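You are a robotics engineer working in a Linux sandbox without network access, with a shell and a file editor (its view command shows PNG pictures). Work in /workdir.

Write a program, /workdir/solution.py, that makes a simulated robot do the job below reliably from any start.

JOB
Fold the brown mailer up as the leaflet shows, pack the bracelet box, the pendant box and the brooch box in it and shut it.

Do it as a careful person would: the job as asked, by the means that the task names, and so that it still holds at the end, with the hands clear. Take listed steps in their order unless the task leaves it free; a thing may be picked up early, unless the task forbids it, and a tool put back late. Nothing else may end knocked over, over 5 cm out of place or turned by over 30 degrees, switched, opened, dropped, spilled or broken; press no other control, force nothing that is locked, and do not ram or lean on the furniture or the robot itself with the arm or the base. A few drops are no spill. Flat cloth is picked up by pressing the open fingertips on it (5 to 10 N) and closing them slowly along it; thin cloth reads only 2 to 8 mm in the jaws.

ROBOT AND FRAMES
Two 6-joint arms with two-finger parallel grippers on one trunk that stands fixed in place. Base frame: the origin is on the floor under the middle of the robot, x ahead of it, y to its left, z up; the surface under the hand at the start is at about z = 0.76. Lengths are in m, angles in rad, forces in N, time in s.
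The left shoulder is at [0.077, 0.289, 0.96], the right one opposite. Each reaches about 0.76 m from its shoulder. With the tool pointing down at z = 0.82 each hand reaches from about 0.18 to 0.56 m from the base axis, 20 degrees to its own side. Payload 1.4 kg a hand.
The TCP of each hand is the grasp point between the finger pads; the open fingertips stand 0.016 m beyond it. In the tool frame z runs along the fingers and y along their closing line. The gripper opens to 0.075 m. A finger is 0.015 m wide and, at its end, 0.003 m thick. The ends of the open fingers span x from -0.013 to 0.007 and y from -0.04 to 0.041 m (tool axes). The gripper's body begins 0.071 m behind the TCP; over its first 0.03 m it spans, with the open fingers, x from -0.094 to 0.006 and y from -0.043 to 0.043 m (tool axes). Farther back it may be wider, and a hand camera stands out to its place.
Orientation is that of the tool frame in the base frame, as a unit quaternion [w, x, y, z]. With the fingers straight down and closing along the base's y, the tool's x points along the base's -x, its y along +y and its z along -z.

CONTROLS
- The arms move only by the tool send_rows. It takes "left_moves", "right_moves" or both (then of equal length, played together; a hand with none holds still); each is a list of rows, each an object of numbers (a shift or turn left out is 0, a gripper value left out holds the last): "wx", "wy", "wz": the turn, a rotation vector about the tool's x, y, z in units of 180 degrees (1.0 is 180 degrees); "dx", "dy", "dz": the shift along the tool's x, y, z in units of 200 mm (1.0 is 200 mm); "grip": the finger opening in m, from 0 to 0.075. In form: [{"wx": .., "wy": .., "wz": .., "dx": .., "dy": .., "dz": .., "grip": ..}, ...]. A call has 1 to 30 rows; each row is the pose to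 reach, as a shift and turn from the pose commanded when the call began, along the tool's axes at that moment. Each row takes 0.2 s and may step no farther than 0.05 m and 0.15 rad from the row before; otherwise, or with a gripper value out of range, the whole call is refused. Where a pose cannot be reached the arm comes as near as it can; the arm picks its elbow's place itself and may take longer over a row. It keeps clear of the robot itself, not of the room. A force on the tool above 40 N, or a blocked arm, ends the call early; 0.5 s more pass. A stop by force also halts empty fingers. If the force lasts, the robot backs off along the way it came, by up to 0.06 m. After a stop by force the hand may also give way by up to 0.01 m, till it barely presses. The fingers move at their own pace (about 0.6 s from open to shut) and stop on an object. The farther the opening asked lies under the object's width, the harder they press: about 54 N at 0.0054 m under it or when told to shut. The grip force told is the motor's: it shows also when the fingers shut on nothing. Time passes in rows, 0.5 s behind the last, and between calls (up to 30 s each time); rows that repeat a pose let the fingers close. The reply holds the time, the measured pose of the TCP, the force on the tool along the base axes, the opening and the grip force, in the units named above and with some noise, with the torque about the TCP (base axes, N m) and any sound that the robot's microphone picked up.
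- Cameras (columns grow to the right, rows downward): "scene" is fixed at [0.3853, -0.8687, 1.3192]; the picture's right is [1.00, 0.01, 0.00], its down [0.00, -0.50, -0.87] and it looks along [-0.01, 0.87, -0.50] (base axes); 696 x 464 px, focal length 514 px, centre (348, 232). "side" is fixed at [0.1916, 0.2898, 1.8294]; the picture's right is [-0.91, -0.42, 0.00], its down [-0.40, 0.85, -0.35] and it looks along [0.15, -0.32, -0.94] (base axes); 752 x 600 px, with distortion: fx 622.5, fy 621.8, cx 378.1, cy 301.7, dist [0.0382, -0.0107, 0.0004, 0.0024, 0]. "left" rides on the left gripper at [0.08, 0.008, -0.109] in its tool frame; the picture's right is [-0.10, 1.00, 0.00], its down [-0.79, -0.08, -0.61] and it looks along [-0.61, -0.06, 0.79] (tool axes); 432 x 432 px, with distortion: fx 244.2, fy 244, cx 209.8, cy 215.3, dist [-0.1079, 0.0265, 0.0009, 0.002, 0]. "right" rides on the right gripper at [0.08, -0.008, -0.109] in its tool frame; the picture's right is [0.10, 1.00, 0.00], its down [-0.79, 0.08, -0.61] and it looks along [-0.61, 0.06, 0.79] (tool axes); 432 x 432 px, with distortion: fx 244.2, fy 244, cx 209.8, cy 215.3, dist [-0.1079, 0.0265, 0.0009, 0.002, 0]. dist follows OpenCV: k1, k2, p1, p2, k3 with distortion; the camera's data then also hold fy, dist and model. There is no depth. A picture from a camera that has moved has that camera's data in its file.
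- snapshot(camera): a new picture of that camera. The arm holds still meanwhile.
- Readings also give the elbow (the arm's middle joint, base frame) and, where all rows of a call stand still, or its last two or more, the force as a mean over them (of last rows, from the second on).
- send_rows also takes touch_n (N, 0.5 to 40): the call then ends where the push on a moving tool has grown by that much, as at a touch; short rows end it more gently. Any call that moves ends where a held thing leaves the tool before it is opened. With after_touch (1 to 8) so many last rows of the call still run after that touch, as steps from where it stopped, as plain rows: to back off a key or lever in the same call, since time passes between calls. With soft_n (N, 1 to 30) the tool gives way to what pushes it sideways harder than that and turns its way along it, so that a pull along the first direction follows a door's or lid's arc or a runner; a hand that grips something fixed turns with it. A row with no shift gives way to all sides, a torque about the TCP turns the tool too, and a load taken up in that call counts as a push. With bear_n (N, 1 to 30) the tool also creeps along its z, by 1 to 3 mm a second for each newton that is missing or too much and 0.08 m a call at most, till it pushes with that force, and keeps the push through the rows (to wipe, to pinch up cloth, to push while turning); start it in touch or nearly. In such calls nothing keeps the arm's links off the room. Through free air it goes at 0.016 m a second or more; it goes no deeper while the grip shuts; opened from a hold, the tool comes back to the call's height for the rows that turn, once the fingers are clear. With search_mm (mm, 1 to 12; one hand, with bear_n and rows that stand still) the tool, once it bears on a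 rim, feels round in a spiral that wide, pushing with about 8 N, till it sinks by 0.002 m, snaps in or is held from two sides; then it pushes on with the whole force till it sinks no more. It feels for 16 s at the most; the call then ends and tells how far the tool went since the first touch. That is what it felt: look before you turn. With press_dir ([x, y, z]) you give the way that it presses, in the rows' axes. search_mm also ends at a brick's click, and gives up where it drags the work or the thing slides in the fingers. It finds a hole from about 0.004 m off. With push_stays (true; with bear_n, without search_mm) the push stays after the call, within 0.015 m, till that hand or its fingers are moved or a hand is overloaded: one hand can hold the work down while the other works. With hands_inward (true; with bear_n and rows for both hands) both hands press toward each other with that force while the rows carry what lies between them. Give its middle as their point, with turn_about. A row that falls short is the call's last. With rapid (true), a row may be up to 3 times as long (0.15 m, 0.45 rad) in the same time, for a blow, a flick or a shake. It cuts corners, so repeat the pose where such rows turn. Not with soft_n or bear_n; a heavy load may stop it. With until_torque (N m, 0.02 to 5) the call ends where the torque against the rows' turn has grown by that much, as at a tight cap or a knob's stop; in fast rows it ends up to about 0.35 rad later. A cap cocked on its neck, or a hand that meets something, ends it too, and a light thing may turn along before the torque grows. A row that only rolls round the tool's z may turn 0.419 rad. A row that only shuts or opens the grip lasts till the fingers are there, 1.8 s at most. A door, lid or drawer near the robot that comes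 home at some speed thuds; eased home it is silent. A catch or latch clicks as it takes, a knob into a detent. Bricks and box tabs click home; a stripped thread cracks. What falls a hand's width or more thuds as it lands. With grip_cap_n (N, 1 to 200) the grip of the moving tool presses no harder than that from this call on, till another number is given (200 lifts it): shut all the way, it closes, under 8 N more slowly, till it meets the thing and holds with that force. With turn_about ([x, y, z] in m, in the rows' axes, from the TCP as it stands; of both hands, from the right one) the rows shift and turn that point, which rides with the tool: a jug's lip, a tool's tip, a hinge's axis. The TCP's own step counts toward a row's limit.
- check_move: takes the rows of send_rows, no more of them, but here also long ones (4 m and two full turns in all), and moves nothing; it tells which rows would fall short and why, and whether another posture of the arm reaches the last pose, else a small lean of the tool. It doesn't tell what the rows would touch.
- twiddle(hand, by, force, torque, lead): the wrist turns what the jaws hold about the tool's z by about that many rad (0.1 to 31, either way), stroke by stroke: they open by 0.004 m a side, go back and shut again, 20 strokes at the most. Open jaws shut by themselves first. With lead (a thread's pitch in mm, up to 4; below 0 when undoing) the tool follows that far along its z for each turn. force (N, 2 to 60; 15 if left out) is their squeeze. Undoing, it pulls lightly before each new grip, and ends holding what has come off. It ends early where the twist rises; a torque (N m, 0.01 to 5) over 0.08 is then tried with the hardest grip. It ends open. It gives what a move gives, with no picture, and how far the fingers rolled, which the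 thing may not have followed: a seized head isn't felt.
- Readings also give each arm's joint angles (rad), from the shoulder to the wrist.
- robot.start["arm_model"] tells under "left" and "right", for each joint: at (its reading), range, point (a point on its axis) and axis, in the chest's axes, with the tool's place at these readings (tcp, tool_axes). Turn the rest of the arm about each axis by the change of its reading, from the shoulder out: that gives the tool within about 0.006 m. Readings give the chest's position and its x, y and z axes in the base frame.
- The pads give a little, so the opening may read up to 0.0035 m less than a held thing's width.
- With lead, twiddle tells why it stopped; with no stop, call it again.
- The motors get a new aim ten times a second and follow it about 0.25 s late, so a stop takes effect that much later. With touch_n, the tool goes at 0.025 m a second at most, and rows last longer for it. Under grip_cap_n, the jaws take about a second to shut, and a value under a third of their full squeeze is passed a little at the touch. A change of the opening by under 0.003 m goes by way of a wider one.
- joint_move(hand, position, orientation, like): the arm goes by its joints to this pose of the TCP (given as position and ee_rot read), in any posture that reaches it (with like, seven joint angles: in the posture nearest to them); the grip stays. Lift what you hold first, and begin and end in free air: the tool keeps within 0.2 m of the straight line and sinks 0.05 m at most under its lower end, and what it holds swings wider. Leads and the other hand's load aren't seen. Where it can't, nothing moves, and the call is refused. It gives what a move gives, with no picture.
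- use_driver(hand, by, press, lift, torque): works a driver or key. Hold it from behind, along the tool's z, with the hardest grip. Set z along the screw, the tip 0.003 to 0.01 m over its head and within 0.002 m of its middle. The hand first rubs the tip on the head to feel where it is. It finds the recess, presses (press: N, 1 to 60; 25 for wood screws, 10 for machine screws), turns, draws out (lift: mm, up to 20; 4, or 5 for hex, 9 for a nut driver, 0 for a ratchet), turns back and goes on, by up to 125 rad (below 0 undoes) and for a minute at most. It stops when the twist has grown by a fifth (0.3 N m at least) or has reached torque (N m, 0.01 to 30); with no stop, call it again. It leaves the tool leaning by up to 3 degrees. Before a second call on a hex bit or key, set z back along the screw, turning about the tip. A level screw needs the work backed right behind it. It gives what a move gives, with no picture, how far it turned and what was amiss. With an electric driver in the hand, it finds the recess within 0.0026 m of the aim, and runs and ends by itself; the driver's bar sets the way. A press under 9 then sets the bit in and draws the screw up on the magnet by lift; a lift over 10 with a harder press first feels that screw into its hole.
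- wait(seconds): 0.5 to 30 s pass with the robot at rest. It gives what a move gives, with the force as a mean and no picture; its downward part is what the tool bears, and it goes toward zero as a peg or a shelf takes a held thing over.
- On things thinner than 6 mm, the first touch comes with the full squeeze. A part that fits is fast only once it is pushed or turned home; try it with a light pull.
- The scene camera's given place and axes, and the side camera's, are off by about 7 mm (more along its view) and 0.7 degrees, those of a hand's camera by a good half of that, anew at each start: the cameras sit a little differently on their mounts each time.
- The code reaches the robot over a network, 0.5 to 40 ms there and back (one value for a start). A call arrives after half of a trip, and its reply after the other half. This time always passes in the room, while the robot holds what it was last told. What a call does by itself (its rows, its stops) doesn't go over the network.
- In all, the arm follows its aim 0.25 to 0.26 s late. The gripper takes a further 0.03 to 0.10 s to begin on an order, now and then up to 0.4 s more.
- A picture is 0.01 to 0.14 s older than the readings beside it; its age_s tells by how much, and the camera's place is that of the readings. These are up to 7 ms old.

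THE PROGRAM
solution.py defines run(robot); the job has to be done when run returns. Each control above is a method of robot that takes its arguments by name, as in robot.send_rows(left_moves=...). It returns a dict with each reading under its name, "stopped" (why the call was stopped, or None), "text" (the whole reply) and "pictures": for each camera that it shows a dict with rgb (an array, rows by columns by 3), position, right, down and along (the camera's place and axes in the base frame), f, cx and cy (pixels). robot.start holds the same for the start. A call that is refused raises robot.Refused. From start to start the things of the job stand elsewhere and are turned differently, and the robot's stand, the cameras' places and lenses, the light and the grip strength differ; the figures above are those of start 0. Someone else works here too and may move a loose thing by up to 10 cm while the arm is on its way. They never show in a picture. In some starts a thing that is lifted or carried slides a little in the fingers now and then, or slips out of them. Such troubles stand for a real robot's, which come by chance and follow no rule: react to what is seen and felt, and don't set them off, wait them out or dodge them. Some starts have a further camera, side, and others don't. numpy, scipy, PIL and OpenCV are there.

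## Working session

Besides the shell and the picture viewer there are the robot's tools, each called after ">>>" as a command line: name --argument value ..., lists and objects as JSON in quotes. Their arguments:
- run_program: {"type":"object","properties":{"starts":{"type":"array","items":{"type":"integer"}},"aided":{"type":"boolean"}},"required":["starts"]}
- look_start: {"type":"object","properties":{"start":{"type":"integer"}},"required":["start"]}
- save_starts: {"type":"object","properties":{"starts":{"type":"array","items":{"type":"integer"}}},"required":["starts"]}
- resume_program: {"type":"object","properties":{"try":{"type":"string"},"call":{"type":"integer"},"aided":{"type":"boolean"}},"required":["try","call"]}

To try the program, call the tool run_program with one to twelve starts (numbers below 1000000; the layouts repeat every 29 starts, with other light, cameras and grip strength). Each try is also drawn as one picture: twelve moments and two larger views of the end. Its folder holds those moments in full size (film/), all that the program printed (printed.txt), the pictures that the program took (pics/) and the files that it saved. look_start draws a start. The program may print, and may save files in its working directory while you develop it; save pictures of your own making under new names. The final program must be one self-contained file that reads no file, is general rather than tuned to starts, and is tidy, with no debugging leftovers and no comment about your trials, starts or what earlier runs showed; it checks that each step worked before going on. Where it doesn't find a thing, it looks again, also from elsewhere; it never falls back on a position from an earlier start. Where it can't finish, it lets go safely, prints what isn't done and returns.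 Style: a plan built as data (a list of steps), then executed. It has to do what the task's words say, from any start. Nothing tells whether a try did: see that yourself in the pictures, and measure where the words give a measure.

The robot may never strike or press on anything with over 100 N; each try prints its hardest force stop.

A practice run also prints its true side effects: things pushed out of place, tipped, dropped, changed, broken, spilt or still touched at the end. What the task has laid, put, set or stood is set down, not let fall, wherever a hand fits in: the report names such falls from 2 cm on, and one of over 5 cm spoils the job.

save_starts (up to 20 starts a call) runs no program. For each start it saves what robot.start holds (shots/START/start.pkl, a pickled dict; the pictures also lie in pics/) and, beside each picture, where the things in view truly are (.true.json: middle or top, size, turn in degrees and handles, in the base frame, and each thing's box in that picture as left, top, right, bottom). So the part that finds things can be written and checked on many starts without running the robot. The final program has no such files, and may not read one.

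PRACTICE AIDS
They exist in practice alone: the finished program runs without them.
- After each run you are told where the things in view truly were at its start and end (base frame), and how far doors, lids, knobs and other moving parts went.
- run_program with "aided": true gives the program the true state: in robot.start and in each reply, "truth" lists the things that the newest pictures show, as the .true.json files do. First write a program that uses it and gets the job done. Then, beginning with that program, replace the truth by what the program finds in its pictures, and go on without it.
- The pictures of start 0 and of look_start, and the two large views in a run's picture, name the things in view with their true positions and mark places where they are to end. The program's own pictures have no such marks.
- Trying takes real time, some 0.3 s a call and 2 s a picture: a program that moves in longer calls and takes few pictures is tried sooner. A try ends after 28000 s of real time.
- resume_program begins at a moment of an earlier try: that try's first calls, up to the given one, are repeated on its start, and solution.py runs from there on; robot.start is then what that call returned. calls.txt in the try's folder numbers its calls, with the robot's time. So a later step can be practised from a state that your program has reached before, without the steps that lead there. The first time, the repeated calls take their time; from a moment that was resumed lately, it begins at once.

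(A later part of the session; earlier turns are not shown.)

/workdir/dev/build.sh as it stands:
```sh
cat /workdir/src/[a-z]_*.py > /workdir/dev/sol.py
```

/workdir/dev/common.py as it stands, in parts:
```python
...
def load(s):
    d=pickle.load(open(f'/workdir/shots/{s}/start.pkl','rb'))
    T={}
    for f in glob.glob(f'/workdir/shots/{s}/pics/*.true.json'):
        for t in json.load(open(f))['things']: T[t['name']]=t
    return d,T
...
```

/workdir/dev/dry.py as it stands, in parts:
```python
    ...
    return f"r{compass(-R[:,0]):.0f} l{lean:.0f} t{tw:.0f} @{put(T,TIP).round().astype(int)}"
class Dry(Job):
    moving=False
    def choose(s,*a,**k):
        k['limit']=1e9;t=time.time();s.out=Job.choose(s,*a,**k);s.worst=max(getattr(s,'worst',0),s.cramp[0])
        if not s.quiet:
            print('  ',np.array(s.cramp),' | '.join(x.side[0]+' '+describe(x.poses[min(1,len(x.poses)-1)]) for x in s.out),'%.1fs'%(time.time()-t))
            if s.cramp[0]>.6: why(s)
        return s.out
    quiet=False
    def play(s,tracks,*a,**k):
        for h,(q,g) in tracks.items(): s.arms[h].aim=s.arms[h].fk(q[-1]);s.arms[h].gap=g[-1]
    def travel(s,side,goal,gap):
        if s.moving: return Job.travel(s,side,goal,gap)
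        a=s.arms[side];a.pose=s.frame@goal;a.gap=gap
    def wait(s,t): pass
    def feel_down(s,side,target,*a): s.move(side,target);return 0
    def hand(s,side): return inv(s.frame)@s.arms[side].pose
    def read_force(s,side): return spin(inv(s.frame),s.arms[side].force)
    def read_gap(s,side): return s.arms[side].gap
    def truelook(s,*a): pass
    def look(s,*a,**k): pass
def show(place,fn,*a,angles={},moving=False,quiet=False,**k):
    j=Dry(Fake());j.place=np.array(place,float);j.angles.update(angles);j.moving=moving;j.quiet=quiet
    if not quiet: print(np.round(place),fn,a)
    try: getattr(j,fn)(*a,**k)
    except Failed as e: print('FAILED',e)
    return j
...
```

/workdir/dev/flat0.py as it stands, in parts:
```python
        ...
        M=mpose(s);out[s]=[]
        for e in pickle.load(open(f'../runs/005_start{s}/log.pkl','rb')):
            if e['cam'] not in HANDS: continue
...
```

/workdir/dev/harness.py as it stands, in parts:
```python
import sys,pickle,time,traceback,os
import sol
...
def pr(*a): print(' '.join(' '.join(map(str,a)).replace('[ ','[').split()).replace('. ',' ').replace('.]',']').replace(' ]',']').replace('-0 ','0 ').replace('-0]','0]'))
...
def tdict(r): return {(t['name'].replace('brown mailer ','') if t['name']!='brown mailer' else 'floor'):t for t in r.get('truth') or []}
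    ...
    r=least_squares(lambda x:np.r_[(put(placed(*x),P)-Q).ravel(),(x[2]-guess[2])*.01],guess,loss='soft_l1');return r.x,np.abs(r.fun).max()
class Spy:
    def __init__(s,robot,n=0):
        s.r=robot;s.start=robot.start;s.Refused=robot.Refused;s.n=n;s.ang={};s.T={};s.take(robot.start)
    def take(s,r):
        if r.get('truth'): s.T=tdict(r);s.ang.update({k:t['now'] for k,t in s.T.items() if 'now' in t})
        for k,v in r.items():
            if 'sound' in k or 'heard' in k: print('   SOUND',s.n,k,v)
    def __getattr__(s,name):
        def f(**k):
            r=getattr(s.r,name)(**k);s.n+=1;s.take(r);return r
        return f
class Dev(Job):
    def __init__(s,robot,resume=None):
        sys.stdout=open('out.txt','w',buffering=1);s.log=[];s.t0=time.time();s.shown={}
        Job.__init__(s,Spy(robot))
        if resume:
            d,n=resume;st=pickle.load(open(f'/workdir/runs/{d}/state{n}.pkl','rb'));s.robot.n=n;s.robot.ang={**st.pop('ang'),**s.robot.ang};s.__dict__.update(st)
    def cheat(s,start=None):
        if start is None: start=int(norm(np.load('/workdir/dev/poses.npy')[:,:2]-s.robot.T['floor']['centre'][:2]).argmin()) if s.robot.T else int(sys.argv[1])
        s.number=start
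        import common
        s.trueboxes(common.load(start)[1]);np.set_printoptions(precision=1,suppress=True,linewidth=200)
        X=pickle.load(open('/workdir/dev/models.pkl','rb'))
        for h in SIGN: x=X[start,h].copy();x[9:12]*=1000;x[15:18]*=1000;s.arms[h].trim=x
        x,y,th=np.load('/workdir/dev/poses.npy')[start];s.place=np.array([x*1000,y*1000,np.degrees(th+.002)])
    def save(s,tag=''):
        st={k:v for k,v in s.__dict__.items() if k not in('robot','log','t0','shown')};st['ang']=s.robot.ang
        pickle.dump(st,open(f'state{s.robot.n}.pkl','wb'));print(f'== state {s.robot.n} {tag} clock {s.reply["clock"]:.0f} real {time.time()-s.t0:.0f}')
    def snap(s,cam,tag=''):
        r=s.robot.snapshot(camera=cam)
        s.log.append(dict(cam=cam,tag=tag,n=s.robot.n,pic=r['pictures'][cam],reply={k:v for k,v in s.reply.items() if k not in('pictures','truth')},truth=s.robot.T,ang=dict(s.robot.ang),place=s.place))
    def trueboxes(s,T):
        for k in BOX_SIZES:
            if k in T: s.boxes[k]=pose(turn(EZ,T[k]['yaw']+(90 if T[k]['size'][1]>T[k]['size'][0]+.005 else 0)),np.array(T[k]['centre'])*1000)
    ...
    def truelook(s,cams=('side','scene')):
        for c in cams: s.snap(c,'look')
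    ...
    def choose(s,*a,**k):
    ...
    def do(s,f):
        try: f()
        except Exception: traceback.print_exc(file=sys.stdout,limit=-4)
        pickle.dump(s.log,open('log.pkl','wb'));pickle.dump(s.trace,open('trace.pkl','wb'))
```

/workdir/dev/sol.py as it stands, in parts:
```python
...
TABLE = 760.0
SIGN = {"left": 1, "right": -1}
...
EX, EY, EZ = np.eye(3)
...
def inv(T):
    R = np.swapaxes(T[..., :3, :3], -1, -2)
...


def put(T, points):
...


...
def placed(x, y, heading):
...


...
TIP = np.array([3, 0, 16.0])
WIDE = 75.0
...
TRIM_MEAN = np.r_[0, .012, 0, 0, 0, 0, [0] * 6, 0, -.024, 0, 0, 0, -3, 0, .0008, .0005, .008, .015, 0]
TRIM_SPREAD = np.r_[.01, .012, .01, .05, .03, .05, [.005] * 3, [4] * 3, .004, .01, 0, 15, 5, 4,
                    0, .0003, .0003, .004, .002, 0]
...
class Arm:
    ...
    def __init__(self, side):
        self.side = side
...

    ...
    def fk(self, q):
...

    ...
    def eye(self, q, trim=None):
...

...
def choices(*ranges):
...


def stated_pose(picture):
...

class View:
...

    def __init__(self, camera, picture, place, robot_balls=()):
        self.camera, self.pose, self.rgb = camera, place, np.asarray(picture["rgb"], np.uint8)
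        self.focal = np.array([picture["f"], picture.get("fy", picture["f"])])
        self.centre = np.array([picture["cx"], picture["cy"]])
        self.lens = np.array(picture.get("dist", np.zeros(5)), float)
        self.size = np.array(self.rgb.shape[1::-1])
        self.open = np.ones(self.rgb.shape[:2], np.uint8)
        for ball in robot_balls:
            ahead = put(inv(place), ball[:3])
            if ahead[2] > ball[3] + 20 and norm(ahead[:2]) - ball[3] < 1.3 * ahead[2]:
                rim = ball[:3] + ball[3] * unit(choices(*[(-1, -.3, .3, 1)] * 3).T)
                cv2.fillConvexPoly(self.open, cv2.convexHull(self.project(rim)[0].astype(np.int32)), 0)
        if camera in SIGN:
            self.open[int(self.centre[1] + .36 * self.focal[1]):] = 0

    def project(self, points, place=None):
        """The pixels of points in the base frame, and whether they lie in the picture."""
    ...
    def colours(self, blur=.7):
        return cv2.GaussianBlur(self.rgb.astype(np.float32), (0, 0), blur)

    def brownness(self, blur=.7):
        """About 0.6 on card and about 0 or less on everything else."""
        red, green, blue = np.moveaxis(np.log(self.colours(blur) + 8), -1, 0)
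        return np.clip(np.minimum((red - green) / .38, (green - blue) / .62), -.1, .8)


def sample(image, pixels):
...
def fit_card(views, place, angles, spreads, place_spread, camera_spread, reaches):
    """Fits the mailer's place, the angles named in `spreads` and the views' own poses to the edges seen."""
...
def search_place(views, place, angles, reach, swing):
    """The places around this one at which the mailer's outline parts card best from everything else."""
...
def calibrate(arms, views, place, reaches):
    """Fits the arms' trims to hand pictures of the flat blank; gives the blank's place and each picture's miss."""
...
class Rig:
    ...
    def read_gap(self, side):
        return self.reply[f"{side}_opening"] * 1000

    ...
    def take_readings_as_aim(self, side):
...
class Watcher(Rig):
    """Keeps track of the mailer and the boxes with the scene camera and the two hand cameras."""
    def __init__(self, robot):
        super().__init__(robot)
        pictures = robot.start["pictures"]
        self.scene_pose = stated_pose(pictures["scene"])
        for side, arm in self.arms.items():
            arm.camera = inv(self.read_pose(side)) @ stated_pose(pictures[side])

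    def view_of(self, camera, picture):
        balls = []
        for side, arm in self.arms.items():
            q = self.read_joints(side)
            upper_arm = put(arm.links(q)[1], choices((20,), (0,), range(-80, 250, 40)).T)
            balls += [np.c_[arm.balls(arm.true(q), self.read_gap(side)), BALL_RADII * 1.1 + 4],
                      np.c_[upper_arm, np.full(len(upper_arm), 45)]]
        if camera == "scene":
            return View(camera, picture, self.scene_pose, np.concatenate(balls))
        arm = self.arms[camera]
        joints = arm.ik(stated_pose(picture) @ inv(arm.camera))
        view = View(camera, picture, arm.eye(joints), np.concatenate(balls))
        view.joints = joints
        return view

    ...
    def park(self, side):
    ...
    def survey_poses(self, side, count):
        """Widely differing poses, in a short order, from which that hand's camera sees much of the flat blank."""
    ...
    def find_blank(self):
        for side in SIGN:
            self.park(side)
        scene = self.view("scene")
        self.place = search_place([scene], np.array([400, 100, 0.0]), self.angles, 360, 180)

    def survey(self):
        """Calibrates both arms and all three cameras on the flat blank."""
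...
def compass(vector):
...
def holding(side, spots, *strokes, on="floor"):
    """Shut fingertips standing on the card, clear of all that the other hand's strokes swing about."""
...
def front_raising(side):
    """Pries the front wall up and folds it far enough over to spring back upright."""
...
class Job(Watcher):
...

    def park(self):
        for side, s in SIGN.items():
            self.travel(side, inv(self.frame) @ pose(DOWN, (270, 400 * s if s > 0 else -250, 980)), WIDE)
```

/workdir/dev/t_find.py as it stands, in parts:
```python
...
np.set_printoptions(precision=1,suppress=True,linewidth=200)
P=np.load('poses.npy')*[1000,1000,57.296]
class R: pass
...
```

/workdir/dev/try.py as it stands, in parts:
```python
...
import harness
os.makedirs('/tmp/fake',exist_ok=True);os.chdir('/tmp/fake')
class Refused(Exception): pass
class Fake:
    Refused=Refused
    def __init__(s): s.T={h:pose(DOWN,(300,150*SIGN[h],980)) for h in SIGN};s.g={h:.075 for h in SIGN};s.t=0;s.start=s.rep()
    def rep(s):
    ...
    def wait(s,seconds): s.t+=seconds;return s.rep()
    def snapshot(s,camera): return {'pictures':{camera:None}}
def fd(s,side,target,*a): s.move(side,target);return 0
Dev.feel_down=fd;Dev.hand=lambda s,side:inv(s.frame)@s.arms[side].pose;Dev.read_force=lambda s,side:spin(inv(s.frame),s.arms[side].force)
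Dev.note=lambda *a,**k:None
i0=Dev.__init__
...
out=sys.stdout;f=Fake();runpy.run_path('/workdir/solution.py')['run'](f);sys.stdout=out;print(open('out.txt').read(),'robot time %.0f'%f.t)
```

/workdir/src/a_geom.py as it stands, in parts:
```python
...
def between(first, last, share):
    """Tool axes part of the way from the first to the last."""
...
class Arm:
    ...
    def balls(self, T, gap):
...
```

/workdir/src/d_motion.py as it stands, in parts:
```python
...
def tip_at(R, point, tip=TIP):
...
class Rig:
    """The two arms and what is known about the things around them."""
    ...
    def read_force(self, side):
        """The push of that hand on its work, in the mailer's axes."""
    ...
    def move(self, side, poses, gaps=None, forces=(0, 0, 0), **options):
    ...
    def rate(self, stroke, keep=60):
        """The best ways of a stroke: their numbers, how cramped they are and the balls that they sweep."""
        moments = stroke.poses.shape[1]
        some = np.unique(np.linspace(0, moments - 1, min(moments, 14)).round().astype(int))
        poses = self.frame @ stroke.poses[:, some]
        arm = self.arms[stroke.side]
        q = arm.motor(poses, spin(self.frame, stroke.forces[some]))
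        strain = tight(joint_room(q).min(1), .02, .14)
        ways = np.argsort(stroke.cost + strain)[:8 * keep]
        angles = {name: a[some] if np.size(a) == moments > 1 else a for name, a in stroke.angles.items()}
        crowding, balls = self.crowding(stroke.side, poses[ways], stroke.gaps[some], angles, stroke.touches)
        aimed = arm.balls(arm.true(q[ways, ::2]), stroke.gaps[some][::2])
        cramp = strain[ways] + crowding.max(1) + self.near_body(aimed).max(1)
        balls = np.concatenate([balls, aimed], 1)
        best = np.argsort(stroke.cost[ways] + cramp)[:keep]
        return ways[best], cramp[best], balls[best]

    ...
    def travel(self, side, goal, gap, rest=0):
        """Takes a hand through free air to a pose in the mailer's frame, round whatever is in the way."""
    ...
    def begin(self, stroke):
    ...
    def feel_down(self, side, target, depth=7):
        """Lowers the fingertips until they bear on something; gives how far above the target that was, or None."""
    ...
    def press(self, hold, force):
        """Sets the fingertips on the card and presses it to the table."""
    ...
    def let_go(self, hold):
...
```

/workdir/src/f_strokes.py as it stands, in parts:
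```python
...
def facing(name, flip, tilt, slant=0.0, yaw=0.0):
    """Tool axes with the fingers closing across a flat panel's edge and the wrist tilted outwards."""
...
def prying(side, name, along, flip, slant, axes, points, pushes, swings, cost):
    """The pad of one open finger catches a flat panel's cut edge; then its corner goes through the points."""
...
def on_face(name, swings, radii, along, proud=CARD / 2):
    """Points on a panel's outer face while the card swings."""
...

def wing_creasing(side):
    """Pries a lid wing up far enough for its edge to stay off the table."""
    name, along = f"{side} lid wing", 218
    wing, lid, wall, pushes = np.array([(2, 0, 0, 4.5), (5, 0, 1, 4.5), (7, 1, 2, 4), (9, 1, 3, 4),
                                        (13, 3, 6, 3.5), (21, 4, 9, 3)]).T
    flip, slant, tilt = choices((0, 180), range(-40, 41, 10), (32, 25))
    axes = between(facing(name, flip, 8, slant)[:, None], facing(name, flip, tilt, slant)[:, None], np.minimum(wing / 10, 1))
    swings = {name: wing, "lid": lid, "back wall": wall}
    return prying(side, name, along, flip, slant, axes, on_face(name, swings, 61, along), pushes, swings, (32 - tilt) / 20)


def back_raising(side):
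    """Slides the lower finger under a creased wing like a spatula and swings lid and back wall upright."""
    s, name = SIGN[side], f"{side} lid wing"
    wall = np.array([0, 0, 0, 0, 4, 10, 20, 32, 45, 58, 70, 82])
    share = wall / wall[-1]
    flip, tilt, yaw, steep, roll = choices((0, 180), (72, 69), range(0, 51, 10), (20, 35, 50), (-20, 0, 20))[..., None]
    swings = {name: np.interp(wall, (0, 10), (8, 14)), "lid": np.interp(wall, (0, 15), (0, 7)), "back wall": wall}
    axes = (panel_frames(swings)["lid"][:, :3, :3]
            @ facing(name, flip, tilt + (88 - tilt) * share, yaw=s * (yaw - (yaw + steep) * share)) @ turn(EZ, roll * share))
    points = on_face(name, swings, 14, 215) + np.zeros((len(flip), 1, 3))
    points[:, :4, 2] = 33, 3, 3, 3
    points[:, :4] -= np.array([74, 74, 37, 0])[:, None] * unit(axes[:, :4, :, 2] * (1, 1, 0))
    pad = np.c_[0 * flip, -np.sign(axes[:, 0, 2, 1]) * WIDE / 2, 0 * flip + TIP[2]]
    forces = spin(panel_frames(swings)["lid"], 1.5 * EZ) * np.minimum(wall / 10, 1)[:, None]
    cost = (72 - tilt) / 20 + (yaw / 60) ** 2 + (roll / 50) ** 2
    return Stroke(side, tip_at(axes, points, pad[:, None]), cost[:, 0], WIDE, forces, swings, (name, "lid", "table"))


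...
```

View /workdir/tmp/a.png

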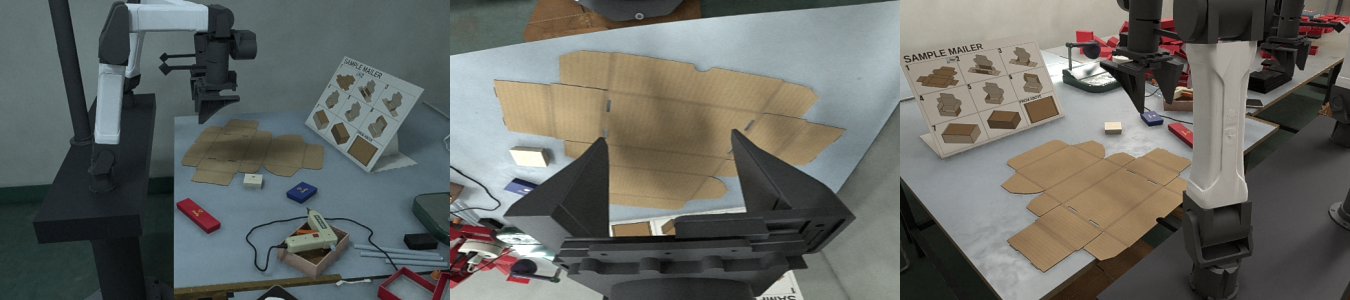

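```bash
cd /workdir; python3 - <<'E'
s=open('src/c_vision.py').read()
s=s.replace('''    def __init__(self, camera, picture, place, robot_balls=()):
        self.camera, self.pose, self.rgb = camera, place, np.asarray(picture["rgb"], np.uint8)
''','''    def __init__(self, camera, picture, place, robot_balls, cast):
        self.camera, self.pose, self.rgb, self.cast = camera, place, np.asarray(picture["rgb"], np.uint8), cast
''')
s=s.replace('''        return cv2.GaussianBlur(self.rgb.astype(np.float32), (0, 0), blur)
''','''        return cv2.GaussianBlur(np.float32(self.rgb) / np.float32(self.cast), (0, 0), blur)

    def table_cast(self):
        """The colour that the grey table has in this picture, scaled to a mean of 1."""
        pixels, inside = self.project(choices(range(200, 660, 10), range(-350, 450, 10), [TABLE]).T)
        colours = sample(self.colours(1.5), pixels[inside & (sample(self.open, pixels) > 0)]) + 1
        if len(colours) < 50:
            return self.cast
        colours = colours[colours.min(1) >= .6 * np.percentile(colours.min(1), 90)]
        warmth = colours[:, 0] / colours[:, 2]
        grey = np.median(colours[warmth < 1.12 * np.percentile(warmth, 15)], 0) * self.cast
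        return grey / grey.mean()
''')
s=s.replace("(red - green) / .38, (green - blue) / .62), -.1, .8)","(red - green) / .33, (green - blue) / .45), 0, .65)").replace("about 0 or less on everything else","about 0 on the table")
open('src/c_vision.py','w').write(s)
s=open('src/e_look.py').read()
s=s.replace("np.concatenate(balls))","np.concatenate(balls), self.casts[camera])")
s=s.replace('''stated_pose(pictures[side])
''','''stated_pose(pictures[side])
        self.casts = dict.fromkeys(("scene", *SIGN), np.ones(3))
        self.casts = {camera: self.view_of(camera, pictures[camera]).table_cast() for camera in self.casts}
''')
s=s.replace('''        self.place = search_place([scene], np.array([400, 100, 0.0]), self.angles, 360, 180)
''','''        rough = search_place([scene], np.array([400, 100, 0.0]), self.angles, 360, 180)
        self.place = fit_card([scene], rough, self.angles, {}, (20, 20, 5), (.005, 4), (12, 9, 5, 3)).place
''')
open('src/e_look.py','w').write(s)
s=open('src/g_job.py').read()
s=s[:s.index('    def park(self)')]
open('src/g_job.py','w').write(s)
s=open('dev/harness.py').read()
a=s.index('    def cheat');b=s.index('    def save')
s=s[:a]+'''    def ready(s):
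        """calibrates, or takes the calibration that an earlier run made on this start"""
        st=s.robot.start;s.key='%.4f_%.4f'%tuple(st['pictures']['scene']['position'][:2]);path=f'/workdir/dev/cal/{s.key}.pkl'
        s.number=int(os.getcwd().split('start')[-1])
        if os.path.exists(path):
            c=pickle.load(open(path,'rb'));s.place=c['place'];s.scene_pose=c['scene'];s.gauge=c['gauge']
            for h in SIGN: s.arms[h].trim=c[h];s.take_readings_as_aim(h)
        else:
            s.find_blank();pr('found',s.place);s.survey()
            true=np.load('/workdir/dev/poses.npy')[s.number%29]*[1000,1000,57.296]+[0,0,.11];s.gauge=placed(*s.place)@inv(placed(*true));pr('place',s.place,'error',s.place-true)
            for h in SIGN: pr(h,(s.arms[h].trim-TRIM_MEAN)/(TRIM_SPREAD+1e-9))
            pickle.dump(dict(place=s.place,scene=s.scene_pose,gauge=s.gauge,number=s.number,**{h:s.arms[h].trim for h in SIGN}),open(path,'wb'))
        s.robot.gauge=s.gauge;import common;np.set_printoptions(precision=1,suppress=True,linewidth=200)
        s.robot.take({'truth':list(common.load(s.number%29)[1].values())});s.trueboxes(s.robot.T)
    def view(s,cam):
        v=Job.view(s,cam);s.log.append(dict(cam=cam,tag='view',n=s.robot.n,view=copy.copy(v),truth=s.robot.T,ang=dict(s.robot.ang),place=s.place,angles=dict(s.angles)));return v
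'''+s[b:]
s=s.replace("import sys,pickle,time,traceback,os","import os\nos.environ['OMP_NUM_THREADS']=os.environ['OPENBLAS_NUM_THREADS']='1'\nimport sys,pickle,time,traceback,copy")
s=s.replace("        if r.get('truth'): s.T=tdict(r);","        if r.get('truth'): s.T={k:{**t,'centre':put(s.gauge,np.array(t['centre'])*1000)/1000,'yaw':t.get('yaw',0)+compass(s.gauge[:,0])} for k,t in tdict(r).items() if 'centre' in t};")
s=s.replace("class Spy:\n","class Spy:\n    gauge=np.eye(4)\n")
a=s.index('    def snap');b=s.index('    def trueboxes')
s=s[:a]+"    def snap(s,cam,tag=''):\n        if cam=='side':\n            if 'side' in s.robot.start['pictures']: s.robot.snapshot(camera=cam)\n        else: s.view(cam)\n"+s[b:]
s=s.replace("s.__dict__.update(st)","s.__dict__.update(st);s.robot.gauge=s.gauge")
s=s.replace("        except Exception: traceback.print_exc(file=sys.stdout,limit=-4)","        except Failed as e: print('FAILED',s.robot.n,str(e)[:110],[f.name for f in traceback.extract_tb(e.__traceback__)][2:5])\n        except Exception: traceback.print_exc(file=sys.stdout,limit=-3)\n        print(f'end clock {s.reply[\"clock\"]:.0f} real {time.time()-s.t0:.0f} cpu {time.process_time():.0f}')")
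open('dev/harness.py','w').write(s)
E
mkdir -p dev/cal; sh dev/build.sh; cd dev; python3 t_find.py | awk '{print $1,$(NF-3)}' | tr '\n' ';'; cat > t_cal.py <<'E'
import common,time,sys,pickle
from sol import *
np.set_printoptions(precision=1,suppress=True,linewidth=200)
P=np.load('poses.npy')*[1000,1000,57.296];X=pickle.load(open('models.pkl','rb'))
class R: pass
for s in (3,5,10):
    r=R();r.start,T=common.load(s);w=Watcher(r);t=time.time();V=[]
    for e in pickle.load(open(f'../runs/005_start{s}/log.pkl','rb')):
        if e['cam'] in SIGN and e['r'][e['cam']+'_opening']>.07: w.reply=e['r'];V.append(w.view_of(e['cam'],e['pic']))
    p=P[s]+[8,-8,.5]
    for re in ((30,24,18,12,9,5,3),(9,5,3)):
        p,m=calibrate(w.arms.values(),V,p,re);print(s,len(V),p-P[s],np.sort(m),'%.1fs'%(time.time()-t))
    print(np.round([v.table_cast() for v in V[:8]],2).tolist())
    for h,a in w.arms.items():
        x=X[s,h].copy();x[9:12]*=1000;x[15:18]*=1000;q=np.array([v.joints for v in V if v.camera==h])
        d=put(inv(placed(*p))@a.true(q),TIP)-put(inv(placed(*P[s]+[0,0,.11]))@a.true(q,x),TIP);print(h,d.mean(0),d.std(0))
E
python3 t_cal.py
```

```text
0 0.99;1 0.99;2 0.97;3 1.00;4 0.99;5 1.00;6 1.00;7 0.99;8 0.94;9 0.80;10 0.99;11 0.99;12 1.00;13 0.99;14 0.99;15 0.96;16 0.90;17 1.00;18 0.94;19 0.99;20 1.00;21 0.97;22 0.94;23 1.00;24 0.99;25 1.00;26 0.93;27 1.00;28 1.00;29 1.00;44 0.96;58 1.00;100 0.99;257 1.00;1003 1.00;5004 0.92;77777 0.99;123456 0.99;900001 0.96;3 28 [-3.2 -4.1 -0.2] [0.1 0.2 0.3 0.3 0.3 0.4 0.4 0.4 0.4 0.4 0.4 0.4 0.5 0.5 0.5 0.5 0.5 0.5 0.5 0.6 0.6 0.7 0.7 0.7 0.8 0.8 0.9 1.1] 2.5s
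3 28 [-3.4 -4.  -0.2] [0.2 0.2 0.3 0.3 0.4 0.4 0.4 0.4 0.4 0.4 0.4 0.4 0.5 0.5 0.5 0.5 0.5 0.5 0.5 0.5 0.6 0.6 0.7 0.7 0.8 0.8 0.9 1. ] 3.9s
[[0.93, 1.02, 1.05], [0.92, 1.02, 1.06], [0.95, 1.02, 1.04], [0.96, 1.02, 1.03], [0.93, 1.02, 1.05], [0.95, 1.02, 1.04], [0.93, 1.02, 1.06], [0.95, 1.02, 1.03]]
left [0.1 0.3 0.6] [0.3 0.3 0.2]
right [-0.3 -0.   0.5] [0.1 0.1 0.1]
5 28 [10.  -0.5 -0.1] [0.3 0.3 0.3 0.4 0.4 0.4 0.4 0.5 0.5 0.5 0.5 0.5 0.5 0.6 0.6 0.6 0.6 0.6 0.6 0.6 0.7 0.7 0.8 0.8 0.8 0.9 0.9 1. ] 2.4s
5 28 [ 9.9 -0.3 -0.1] [0.3 0.3 0.3 0.4 0.4 0.4 0.4 0.4 0.4 0.5 0.5 0.5 0.5 0.5 0.6 0.6 0.6 0.6 0.6 0.6 0.7 0.7 0.7 0.8 0.8 0.8 0.9 0.9] 3.9s
[[1.02, 1.01, 0.96], [1.0, 1.02, 0.98], [1.02, 1.01, 0.96], [1.01, 1.01, 0.98], [1.04, 1.01, 0.95], [1.0, 1.01, 0.98], [1.02, 1.01, 0.96], [1.02, 1.01, 0.97]]
left [-0.9  0.2 -0.1] [0.3 0.2 0.2]
right [-0.2 -0.   0.4] [0.1 0.1 0.1]
10 28 [-7.   0.2  0.3] [0.3 0.3 0.3 0.3 0.3 0.3 0.3 0.3 0.4 0.4 0.4 0.4 0.4 0.4 0.5 0.5 0.5 0.5 0.6 0.6 0.6 0.6 0.7 0.8 0.8 0.8 0.8 1.1] 2.6s
10 28 [-7.2  0.5  0.2] [0.3 0.3 0.3 0.3 0.3 0.3 0.4 0.4 0.4 0.4 0.4 0.4 0.4 0.4 0.4 0.4 0.4 0.5 0.5 0.5 0.6 0.7 0.7 0.7 0.8 0.8 0.9 1. ] 4.0s
[[1.0, 1.03, 0.97], [0.99, 1.03, 0.98], [1.0, 1.03, 0.97], [1.0, 1.03, 0.97], [1.0, 1.03, 0.97], [1.0, 1.03, 0.96], [1.0, 1.03, 0.97], [1.0, 1.03, 0.97]]
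left [-0.   0.6  0.4] [0.4 0.2 0.1]
right [ 0.1 -0.   0.6] [0.1 0.2 0.2]
```

```bash
cd /workdir; python3 - <<'E'
import numpy as np
P=np.load('dev/poses.npy')*[1000,1000,57.296];print(' '.join(f'{i}:{tuple(map(int,p.round()))}'.replace(' ','') for i,p in enumerate(P)))
s=open('src/f_strokes.py').read()
s=s.replace("flip, tilt, yaw, steep, roll = choices((0, 180), (72, 69), range(0, 51, 10), (20, 35, 50), (-20, 0, 20))[..., None]","flip, tilt, flat, yaw, steep, roll = choices((0, 180), (72, 69), (88, 76, 64), range(0, 51, 10), (0, 20, 35, 50), (-20, 0, 20))[..., None]")
s=s.replace("tilt + (88 - tilt) * share","tilt + (flat - tilt) * np.minimum(2 * share, 1)").replace("cost = (72 - tilt) / 20 + (yaw / 60) ** 2","cost = (72 - tilt) / 20 + ((88 - flat) / 30) ** 2 + (yaw / 60) ** 2")
a=s.index('def wing_creasing');b=s.index('def back_raising')
s=s[:a]+'''def wing_creasing(side):
    """Pries a lid wing up far enough for its edge to stay off the table."""
    name, along = f"{side} lid wing", 218
    angles, pushes = np.array([(3, 4.5), (7, 4.5), (11, 4.5), (15, 4.5), (21, 4.5), (27, 4)]).T
    flip, slant, tilt = choices((0, 180), range(-40, 41, 10), (32, 25))
    axes = between(facing(name, flip, 8, slant)[:, None], facing(name, flip, tilt, slant)[:, None], np.minimum(angles / 20, 1))
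    swings = {name: angles}
    return prying(side, name, along, flip, slant, axes, on_face(name, swings, 61, along), pushes, swings, (32 - tilt) / 20)


'''+s[b:]
open('src/f_strokes.py','w').write(s)
s=open('src/d_motion.py').read()
s=s.replace("arm.balls(arm.true(q[ways, ::2])","arm.balls(arm.fk(q[ways, ::2])")
open('src/d_motion.py','w').write(s)
s=open('dev/dry.py').read()
s=s.replace("class Dry(Job):\n","class Dry(Job):\n    def __init__(s,r): Rig.__init__(s,r)\n")
open('dev/dry.py','w').write(s)
E
sh dev/build.sh; cd dev; python3 - <<'E'
from dry import *
for i,p in enumerate(P*[1000,1000,57.3]):
    o=[]
    for fn in ('back_wall','front_wall'):
        j=show(p,fn,'left',quiet=True);o.append('%.1f/%.1f'%j.cramp)
    print(i,*o,end='; ')
E
```

```text
0:(397,96,-3) 1:(326,99,15) 2:(461,121,29) 3:(369,126,0) 4:(279,186,-1) 5:(383,129,-8) 6:(375,72,17) 7:(423,34,-19) 8:(359,172,6) 9:(294,190,4) 10:(388,163,25) 11:(388,130,-3) 12:(434,144,-1) 13:(358,175,8) 14:(409,100,-17) 15:(347,391,74) 16:(403,167,3) 17:(423,232,-12) 18:(397,134,-19) 19:(436,80,-21) 20:(343,186,-21) 21:(308,110,-7) 22:(315,166,19) 23:(417,34,-6) 24:(396,149,20) 25:(344,162,-4) 26:(362,115,-2) 27:(421,142,-4) 28:(403,72,6)
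0 0.2/1.1 0.1/0.7; 1 0.0/0.4 24.6/26.8; 2 0.0/0.2 0.3/1.4; 3 0.2/0.9 1.6/2.5; 4 0.1/1.2 52.0/52.5; 5 0.1/2.0 0.0/0.5; 6 0.1/0.1 5.7/6.5; 7 0.0/3.0 0.0/0.6; 8 0.0/0.9 4.9/5.7; 9 0.0/1.1 48.9/49.2; 10 0.0/0.4 0.2/0.9; 11 0.0/1.4 0.1/0.7; 12 0.0/2.1 0.0/0.3; 13 0.1/0.5 5.8/6.5; 14 0.0/3.0 0.0/0.2; 15 0.0/0.8 15.0/23.9; 16 0.0/1.5 0.0/0.4; 17 38.5/41.9 0.0/0.3; 18 0.2/3.1 0.0/0.2; 19 13.3/15.3 0.0/0.3; 20 15.6/17.9 0.1/0.9; 21 0.1/1.0 30.1/31.0; 22 0.0/0.4 33.6/34.2; 23 0.0/1.5 0.1/1.1; 24 0.0/0.5 0.0/0.4; 25 0.1/1.4 5.8/7.9; 26 0.2/0.9 1.1/3.2; 27 0.0/2.1 0.0/0.3; 28 0.0/0.9 0.0/0.6; 
```

```bash
cd /workdir; cat > solution.py <<'E'
import sys; sys.path.insert(0,'/workdir/dev')
from harness import *
def run(robot):
    j=Dev(robot)
    def f():
        j.ready();j.truelook(('scene',));j.save('cal')
        side='left';name='front wall';pry=front_raising(side)
        hold,pry=j.choose(holding('right',[(x,y) for y in (0,-30,-60) for x in (15,30)],pry),pry)
        j.press(hold,28);j.begin(pry);j.truelook(('left',));rng=np.random.default_rng(j.number);out=[]
        flip=0 if pry.poses[1][:3,0]@facing(name,0,8)[:,0]>0 else 180;slant0=np.degrees(np.arcsin(pry.poses[1][1,2]))*-1
        for k in range(15):
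            tilt=rng.choice([-4,4,12,24]);push=rng.choice([3,5,8]);down=rng.choice([0,3,8]);slant=rng.choice([0,20]);speed=rng.choice([15,60]);more=rng.choice([0,12])
            def at(r,z,t):
                R=facing(name,flip,t,slant);c=np.array([-6.5*np.sign(R[2,0].round(3)),np.sign(-R[0,1])*20,16]);return tip_at(R,np.array([-66.5-r,40,z]),c)
            try:
                j.move(side,at(77,12,tilt));h=j.feel_down(side,at(77,0,tilt),9)
                if h is None: print('no table');continue
                j.move(side,[at(77,h+.3,tilt),at(73,h+.3,tilt),at(70,h,tilt),at(70,h,tilt)],forces=[0*EX,0*EX,(1+down)*EX-down*EZ,(push+.7*down)*EX-down*EZ],speed=20)
                F0=j.read_force(side);a0=j.robot.ang.get(name)
                j.move(side,[at(70,h,tilt),at(69,h+14,tilt+more)],forces=push*EX,speed=speed,rest=3)
                F1=j.read_force(side);a1=j.robot.ang.get(name)
                out.append((tilt,push,down,slant,speed,more,h,a0,a1,*F0,*F1));pr(np.array(out[-1],float))
                j.move(side,[at(70,h+14,tilt+more),at(80,h+14,tilt),at(80,h+22,8),at(62,h+14,8),at(62,h-1,8),at(62,h+12,8)])
            except Failed as e: print('F',e);j.move(side,pry.poses[0])
        pickle.dump(out,open('exp.pkl','wb'));j.move(side,pry.poses[0]);j.let_go(hold)
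    j.do(f)
E
python3 - <<'E'
s=open('/workdir/dev/try.py').read()
s=s.replace("os.makedirs('/tmp/fake',exist_ok=True);os.chdir('/tmp/fake')","N=int(sys.argv[1]);os.makedirs(f'/tmp/fake_start{N}',exist_ok=True);os.chdir(f'/tmp/fake_start{N}')\nimport common;D,TT=common.load(N);PP=np.load('/workdir/dev/poses.npy')[N%29]*[1000,1000,57.296]")
s=s.replace("s.start=s.rep()","s.start=D")
s=s.replace("return {'pictures':{camera:None}}","s.t+=1;return {'pictures':D['pictures']}")
s=s.replace("Dev.note=","def ready(s):\n    s.number=N;s.place=PP;s.gauge=np.eye(4);s.trueboxes(TT)\n    if len(sys.argv)>2:\n        for h in SIGN: s.park(h)\n        for h in SIGN:\n            for g in s.survey_poses(h,15): s.travel(h,g,WIDE)\n            s.park(h)\nDev.ready=ready\nDev.note=")
open('/workdir/dev/try.py','w').write(s)
E
python3 dev/try.py 5 c | cut -c1-150 | (head -5;tail -3); python3 dev/try.py 15 c | tail -4
```

```text
== state 35 cal clock 89 real 1
  plan 0.01 0.47 r r45 l28 t-80 @[15  0  4] | l r90 l8 t-180 @[-123   37    3]
[12 8 0 20 15 12 0 nan nan 8 0 0 8 0 0]
[12 3 8 0 15 0 0 nan nan 8.6 0 -8 3 0 0]
[12 5 0 0 15 0 0 nan nan 5 0 0 5 0 0]
FAILED 18 the right camera cannot be brought over the blank ['ready', 'survey_poses']
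end clock 44 real 0 cpu 1
 robot time 44
```

>>> run_program --starts '[0,5,7,10,11,12,14,16,18,24,27,28]' --aided true

```text
start 0: the program ran to its end; ended at 286 s after 170 calls; force stops 4, the hardest at 45 N; side effects: none; picture: runs/033_start0/film.png
truly, at the start (base frame, m): brown mailer middle [0.397, 0.096, 0.761], turned -93.0 degrees; bracelet box middle [0.285, -0.262, 0.769], turned -148.0 degrees; brown mailer inside top [0.401, 0.095, 0.763], turned -93.0 degrees; pendant box middle [0.448, -0.231, 0.769], turned 4.0 degrees; brooch box middle [0.523, -0.143, 0.769], turned -72.0 degrees; brown mailer front wall middle [0.295, 0.1, 0.761], turned to 0.0 degrees (shut 90.0, open 0.0); brown mailer left front ear middle [0.303, 0.235, 0.761], turned to -0.0 degrees (shut 90.0, open 0.0); brown mailer right front ear middle [0.29, -0.034, 0.761], turned to -0.0 degrees (shut 90.0, open 0.0); brown mailer left outer wall middle [0.404, 0.239, 0.761], turned to 0.0 degrees (shut 90.0, open 0.0); brown mailer right outer wall middle [0.39, -0.048, 0.761], turned to 0.0 degrees (shut 90.0, open 0.0); brown mailer right inner wall middle [0.386, -0.125, 0.761], turned to 0.0 degrees (shut 90.0, open 0.0); brown mailer back wall middle [0.499, 0.091, 0.761], turned to -0.0 degrees (shut 90.0, open 0.0); brown mailer left wall top middle [0.406, 0.278, 0.761], turned to 0.0 degrees (shut 90.0, open 0.0); brown mailer right wall top middle [0.388, -0.087, 0.761], turned to 0.0 degrees (shut 90.0, open 0.0); brown mailer left back ear middle [0.504, 0.226, 0.761], turned to 0.0 degrees (shut 90.0, open 0.0); brown mailer right back ear middle [0.491, -0.044, 0.761], turned to 0.0 degrees (shut 90.0, open 0.0)
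truly, at the end (base frame, m): brown mailer middle [0.439, 0.092, 0.762], turned -94.0 degrees; bracelet box middle [0.285, -0.262, 0.769], turned -148.0 degrees; brown mailer inside top [0.443, 0.092, 0.763], turned -94.0 degrees; pendant box middle [0.448, -0.231, 0.769], turned 4.0 degrees; brooch box middle [0.523, -0.143, 0.769], turned -72.0 degrees; brown mailer front wall middle [0.338, 0.1, 0.762], turned to 0.1 degrees (shut 90.0, open 0.0); brown mailer left front ear middle [0.348, 0.234, 0.762], turned to 0.0 degrees (shut 90.0, open 0.0); brown mailer back wall middle [0.541, 0.085, 0.762], turned to -0.0 degrees (shut 90.0, open 0.0); brown mailer left outer wall middle [0.449, 0.236, 0.762], turned to 0.0 degrees (shut 90.0, open 0.0); brown mailer right outer wall middle [0.429, -0.051, 0.762], turned to -0.0 degrees (shut 90.0, open 0.0); brown mailer right front ear middle [0.329, -0.035, 0.762], turned to 0.0 degrees (shut 90.0, open 0.0); brown mailer left back ear middle [0.549, 0.22, 0.762], turned to 0.0 degrees (shut 90.0, open 0.0); brown mailer left wall top middle [0.452, 0.275, 0.762], turned to 0.0 degrees (shut 90.0, open 0.0); brown mailer right back ear middle [0.53, -0.05, 0.762], turned to 0.0 degrees (shut 90.0, open 0.0); brown mailer right wall top middle [0.426, -0.09, 0.762], turned to 0.0 degrees (shut 90.0, open 0.0); brown mailer left inner wall middle [0.455, 0.313, 0.762], turned to 0.0 degrees (shut 90.0, open 0.0)
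truly, parts that move: brown mailer front wall turns from 90 (shut) to 0 (open) degrees: 0 at the start, 0 to 0.5 on the way, 0.1 at the end; brown mailer left front ear turns from 90 (shut) to 0 (open) degrees: -0 at the start, -0 to -0 on the way, 0 at the end; brown mailer right front ear turns from 90 (shut) to 0 (open) degrees: -0 at the start, -0 to -0 on the way, 0 at the end; brown mailer left outer wall turns from 90 (shut) to 0 (open) degrees: 0 at the start, 0 to 0.1 on the way, 0 at the end; brown mailer right outer wall turns from 90 (shut) to 0 (open) degrees: 0 at the start, 0 to 0.1 on the way, -0 at the end; brown mailer right inner wall turns from 90 (shut) to 0 (open) degrees: 0 at the start, 0 to 0 on the way, -0 at the end; brown mailer back wall turns from 90 (shut) to 0 (open) degrees: -0 at the start, -0 to -0 on the way, -0 at the end; brown mailer left wall top turns from 90 (shut) to 0 (open) degrees: 0 at the start, 0 to 0 on the way, 0 at the end

start 5: the program ran to its end; ended at 298 s after 179 calls; force stops 4, the hardest at 50 N; side effects: none; picture: runs/033_start5/film.png
truly, at the start (base frame, m): brown mailer middle [0.383, 0.129, 0.761], turned -98.0 degrees; bracelet box middle [0.332, -0.202, 0.769], turned 156.0 degrees; brown mailer inside top [0.387, 0.128, 0.763], turned -98.0 degrees; pendant box middle [0.534, -0.173, 0.769], turned -10.0 degrees; brooch box middle [0.64, -0.115, 0.769], turned -15.0 degrees; brown mailer right front ear middle [0.264, 0.009, 0.761], turned to -0.0 degrees (shut 90.0, open 0.0); brown mailer front wall middle [0.282, 0.143, 0.761], turned to 0.0 degrees (shut 90.0, open 0.0); brown mailer right outer wall middle [0.363, -0.014, 0.761], turned to 0.0 degrees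 (shut 90.0, open 0.0); brown mailer right wall top middle [0.357, -0.052, 0.761], turned to 0.0 degrees (shut 90.0, open 0.0); brown mailer right inner wall middle [0.352, -0.09, 0.761], turned to 0.0 degrees (shut 90.0, open 0.0); brown mailer left front ear middle [0.302, 0.277, 0.761], turned to -0.0 degrees (shut 90.0, open 0.0); brown mailer right back ear middle [0.464, -0.019, 0.761], turned to 0.0 degrees (shut 90.0, open 0.0); brown mailer back wall middle [0.484, 0.115, 0.761], turned to -0.0 degrees (shut 90.0, open 0.0); brown mailer left outer wall middle [0.403, 0.272, 0.761], turned to 0.0 degrees (shut 90.0, open 0.0); brown mailer left wall top middle [0.408, 0.31, 0.761], turned to 0.0 degrees (shut 90.0, open 0.0); brown mailer left back ear middle [0.501, 0.249, 0.761], turned to 0.0 degrees (shut 90.0, open 0.0)
truly, at the end (base frame, m): brown mailer middle [0.423, 0.124, 0.761], turned -104.0 degrees; bracelet box middle [0.332, -0.202, 0.769], turned 156.0 degrees; brown mailer inside top [0.427, 0.123, 0.763], turned -104.0 degrees; pendant box middle [0.534, -0.173, 0.769], turned -10.0 degrees; brooch box middle [0.64, -0.115, 0.769], turned -15.0 degrees; brown mailer front wall middle [0.324, 0.149, 0.762], turned to 0.0 degrees (shut 90.0, open 0.0); brown mailer left front ear middle [0.358, 0.279, 0.762], turned to 0.0 degrees (shut 90.0, open 0.0); brown mailer back wall middle [0.522, 0.099, 0.762], turned to 0.0 degrees (shut 90.0, open 0.0); brown mailer left outer wall middle [0.457, 0.264, 0.761], turned to 0.0 degrees (shut 90.0, open 0.0); brown mailer right outer wall middle [0.388, -0.016, 0.761], turned to -0.0 degrees (shut 90.0, open 0.0); brown mailer right front ear middle [0.292, 0.017, 0.762], turned to 0.0 degrees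 (shut 90.0, open 0.0); brown mailer left back ear middle [0.553, 0.231, 0.762], turned to 0.0 degrees (shut 90.0, open 0.0); brown mailer right back ear middle [0.488, -0.031, 0.762], turned to 0.0 degrees (shut 90.0, open 0.0); brown mailer left wall top middle [0.467, 0.301, 0.762], turned to 0.0 degrees (shut 90.0, open 0.0); brown mailer right wall top middle [0.378, -0.053, 0.762], turned to 0.0 degrees (shut 90.0, open 0.0); brown mailer lid middle [0.619, 0.075, 0.762], turned to -0.0 degrees (shut 90.0, open 0.0)
truly, parts that move: brown mailer right front ear turns from 90 (shut) to 0 (open) degrees: -0 at the start, -0 to -0 on the way, 0 at the end; brown mailer front wall turns from 90 (shut) to 0 (open) degrees: 0 at the start, -0.1 to 1.2 on the way, 0 at the end; brown mailer right outer wall turns from 90 (shut) to 0 (open) degrees: 0 at the start, 0 to 0.2 on the way, -0 at the end; brown mailer right wall top turns from 90 (shut) to 0 (open) degrees: 0 at the start, 0 to 0 on the way, 0 at the end; brown mailer right inner wall turns from 90 (shut) to 0 (open) degrees: 0 at the start, 0 to 0 on the way, 0 at the end; brown mailer left front ear turns from 90 (shut) to 0 (open) degrees: -0 at the start, -0 to -0 on the way, 0 at the end; brown mailer right back ear turns from 90 (shut) to 0 (open) degrees: 0 at the start, 0 to 0 on the way, 0 at the end; brown mailer back wall turns from 90 (shut) to 0 (open) degrees: -0 at the start, -0 to -0 on the way, 0 at the end

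start 7: the program ran to its end; ended at 319 s after 185 calls; force stops 0; side effects: none; picture: runs/033_start7/film.png
truly, at the start (base frame, m): brown mailer middle [0.423, 0.034, 0.761], turned -109.0 degrees; bracelet box middle [0.39, -0.381, 0.769], turned -99.0 degrees; brown mailer inside top [0.427, 0.033, 0.763], turned -109.0 degrees; pendant box middle [0.591, -0.266, 0.769], turned 63.0 degrees; brooch box middle [0.476, -0.246, 0.769], turned 68.0 degrees; brown mailer front wall middle [0.327, 0.067, 0.761], turned to 0.0 degrees (shut 90.0, open 0.0); brown mailer right front ear middle [0.285, -0.062, 0.761], turned to -0.0 degrees (shut 90.0, open 0.0); brown mailer right outer wall middle [0.378, -0.102, 0.761], turned to 0.0 degrees (shut 90.0, open 0.0); brown mailer right wall top middle [0.365, -0.139, 0.761], turned to 0.0 degrees (shut 90.0, open 0.0); brown mailer left front ear middle [0.371, 0.194, 0.761], turned to -0.0 degrees (shut 90.0, open 0.0); brown mailer right inner wall middle [0.353, -0.175, 0.761], turned to 0.0 degrees (shut 90.0, open 0.0); brown mailer left outer wall middle [0.469, 0.171, 0.761], turned to 0.0 degrees (shut 90.0, open 0.0); brown mailer back wall middle [0.52, 0.002, 0.761], turned to -0.0 degrees (shut 90.0, open 0.0); brown mailer right back ear middle [0.476, -0.126, 0.761], turned to 0.0 degrees (shut 90.0, open 0.0); brown mailer left wall top middle [0.481, 0.208, 0.761], turned to 0.0 degrees (shut 90.0, open 0.0); brown mailer left back ear middle [0.562, 0.13, 0.761], turned to 0.0 degrees (shut 90.0, open 0.0)
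truly, at the end (base frame, m): brown mailer middle [0.424, 0.034, 0.761], turned -109.0 degrees; bracelet box middle [0.39, -0.381, 0.769], turned -99.0 degrees; brown mailer inside top [0.427, 0.033, 0.763], turned -109.0 degrees; pendant box middle [0.591, -0.266, 0.769], turned 63.0 degrees; brooch box middle [0.476, -0.246, 0.769], turned 68.0 degrees; brown mailer front wall middle [0.327, 0.067, 0.762], turned to 0.0 degrees (shut 90.0, open 0.0); brown mailer back wall middle [0.52, 0.002, 0.762], turned to 0.0 degrees (shut 90.0, open 0.0); brown mailer left front ear middle [0.371, 0.194, 0.762], turned to 0.0 degrees (shut 90.0, open 0.0); brown mailer right outer wall middle [0.378, -0.102, 0.762], turned to 0.2 degrees (shut 90.0, open 0.0); brown mailer right back ear middle [0.476, -0.126, 0.762], turned to 0.0 degrees (shut 90.0, open 0.0); brown mailer left outer wall middle [0.47, 0.171, 0.762], turned to 0.0 degrees (shut 90.0, open 0.0); brown mailer left back ear middle [0.562, 0.13, 0.762], turned to 0.0 degrees (shut 90.0, open 0.0); brown mailer right wall top middle [0.365, -0.139, 0.762], turned to -0.0 degrees (shut 90.0, open 0.0); brown mailer right front ear middle [0.285, -0.062, 0.762], turned to 0.0 degrees (shut 90.0, open 0.0); brown mailer lid middle [0.616, -0.03, 0.762], turned to -0.0 degrees (shut 90.0, open 0.0); brown mailer left wall top middle [0.482, 0.207, 0.762], turned to -0.0 degrees (shut 90.0, open 0.0)
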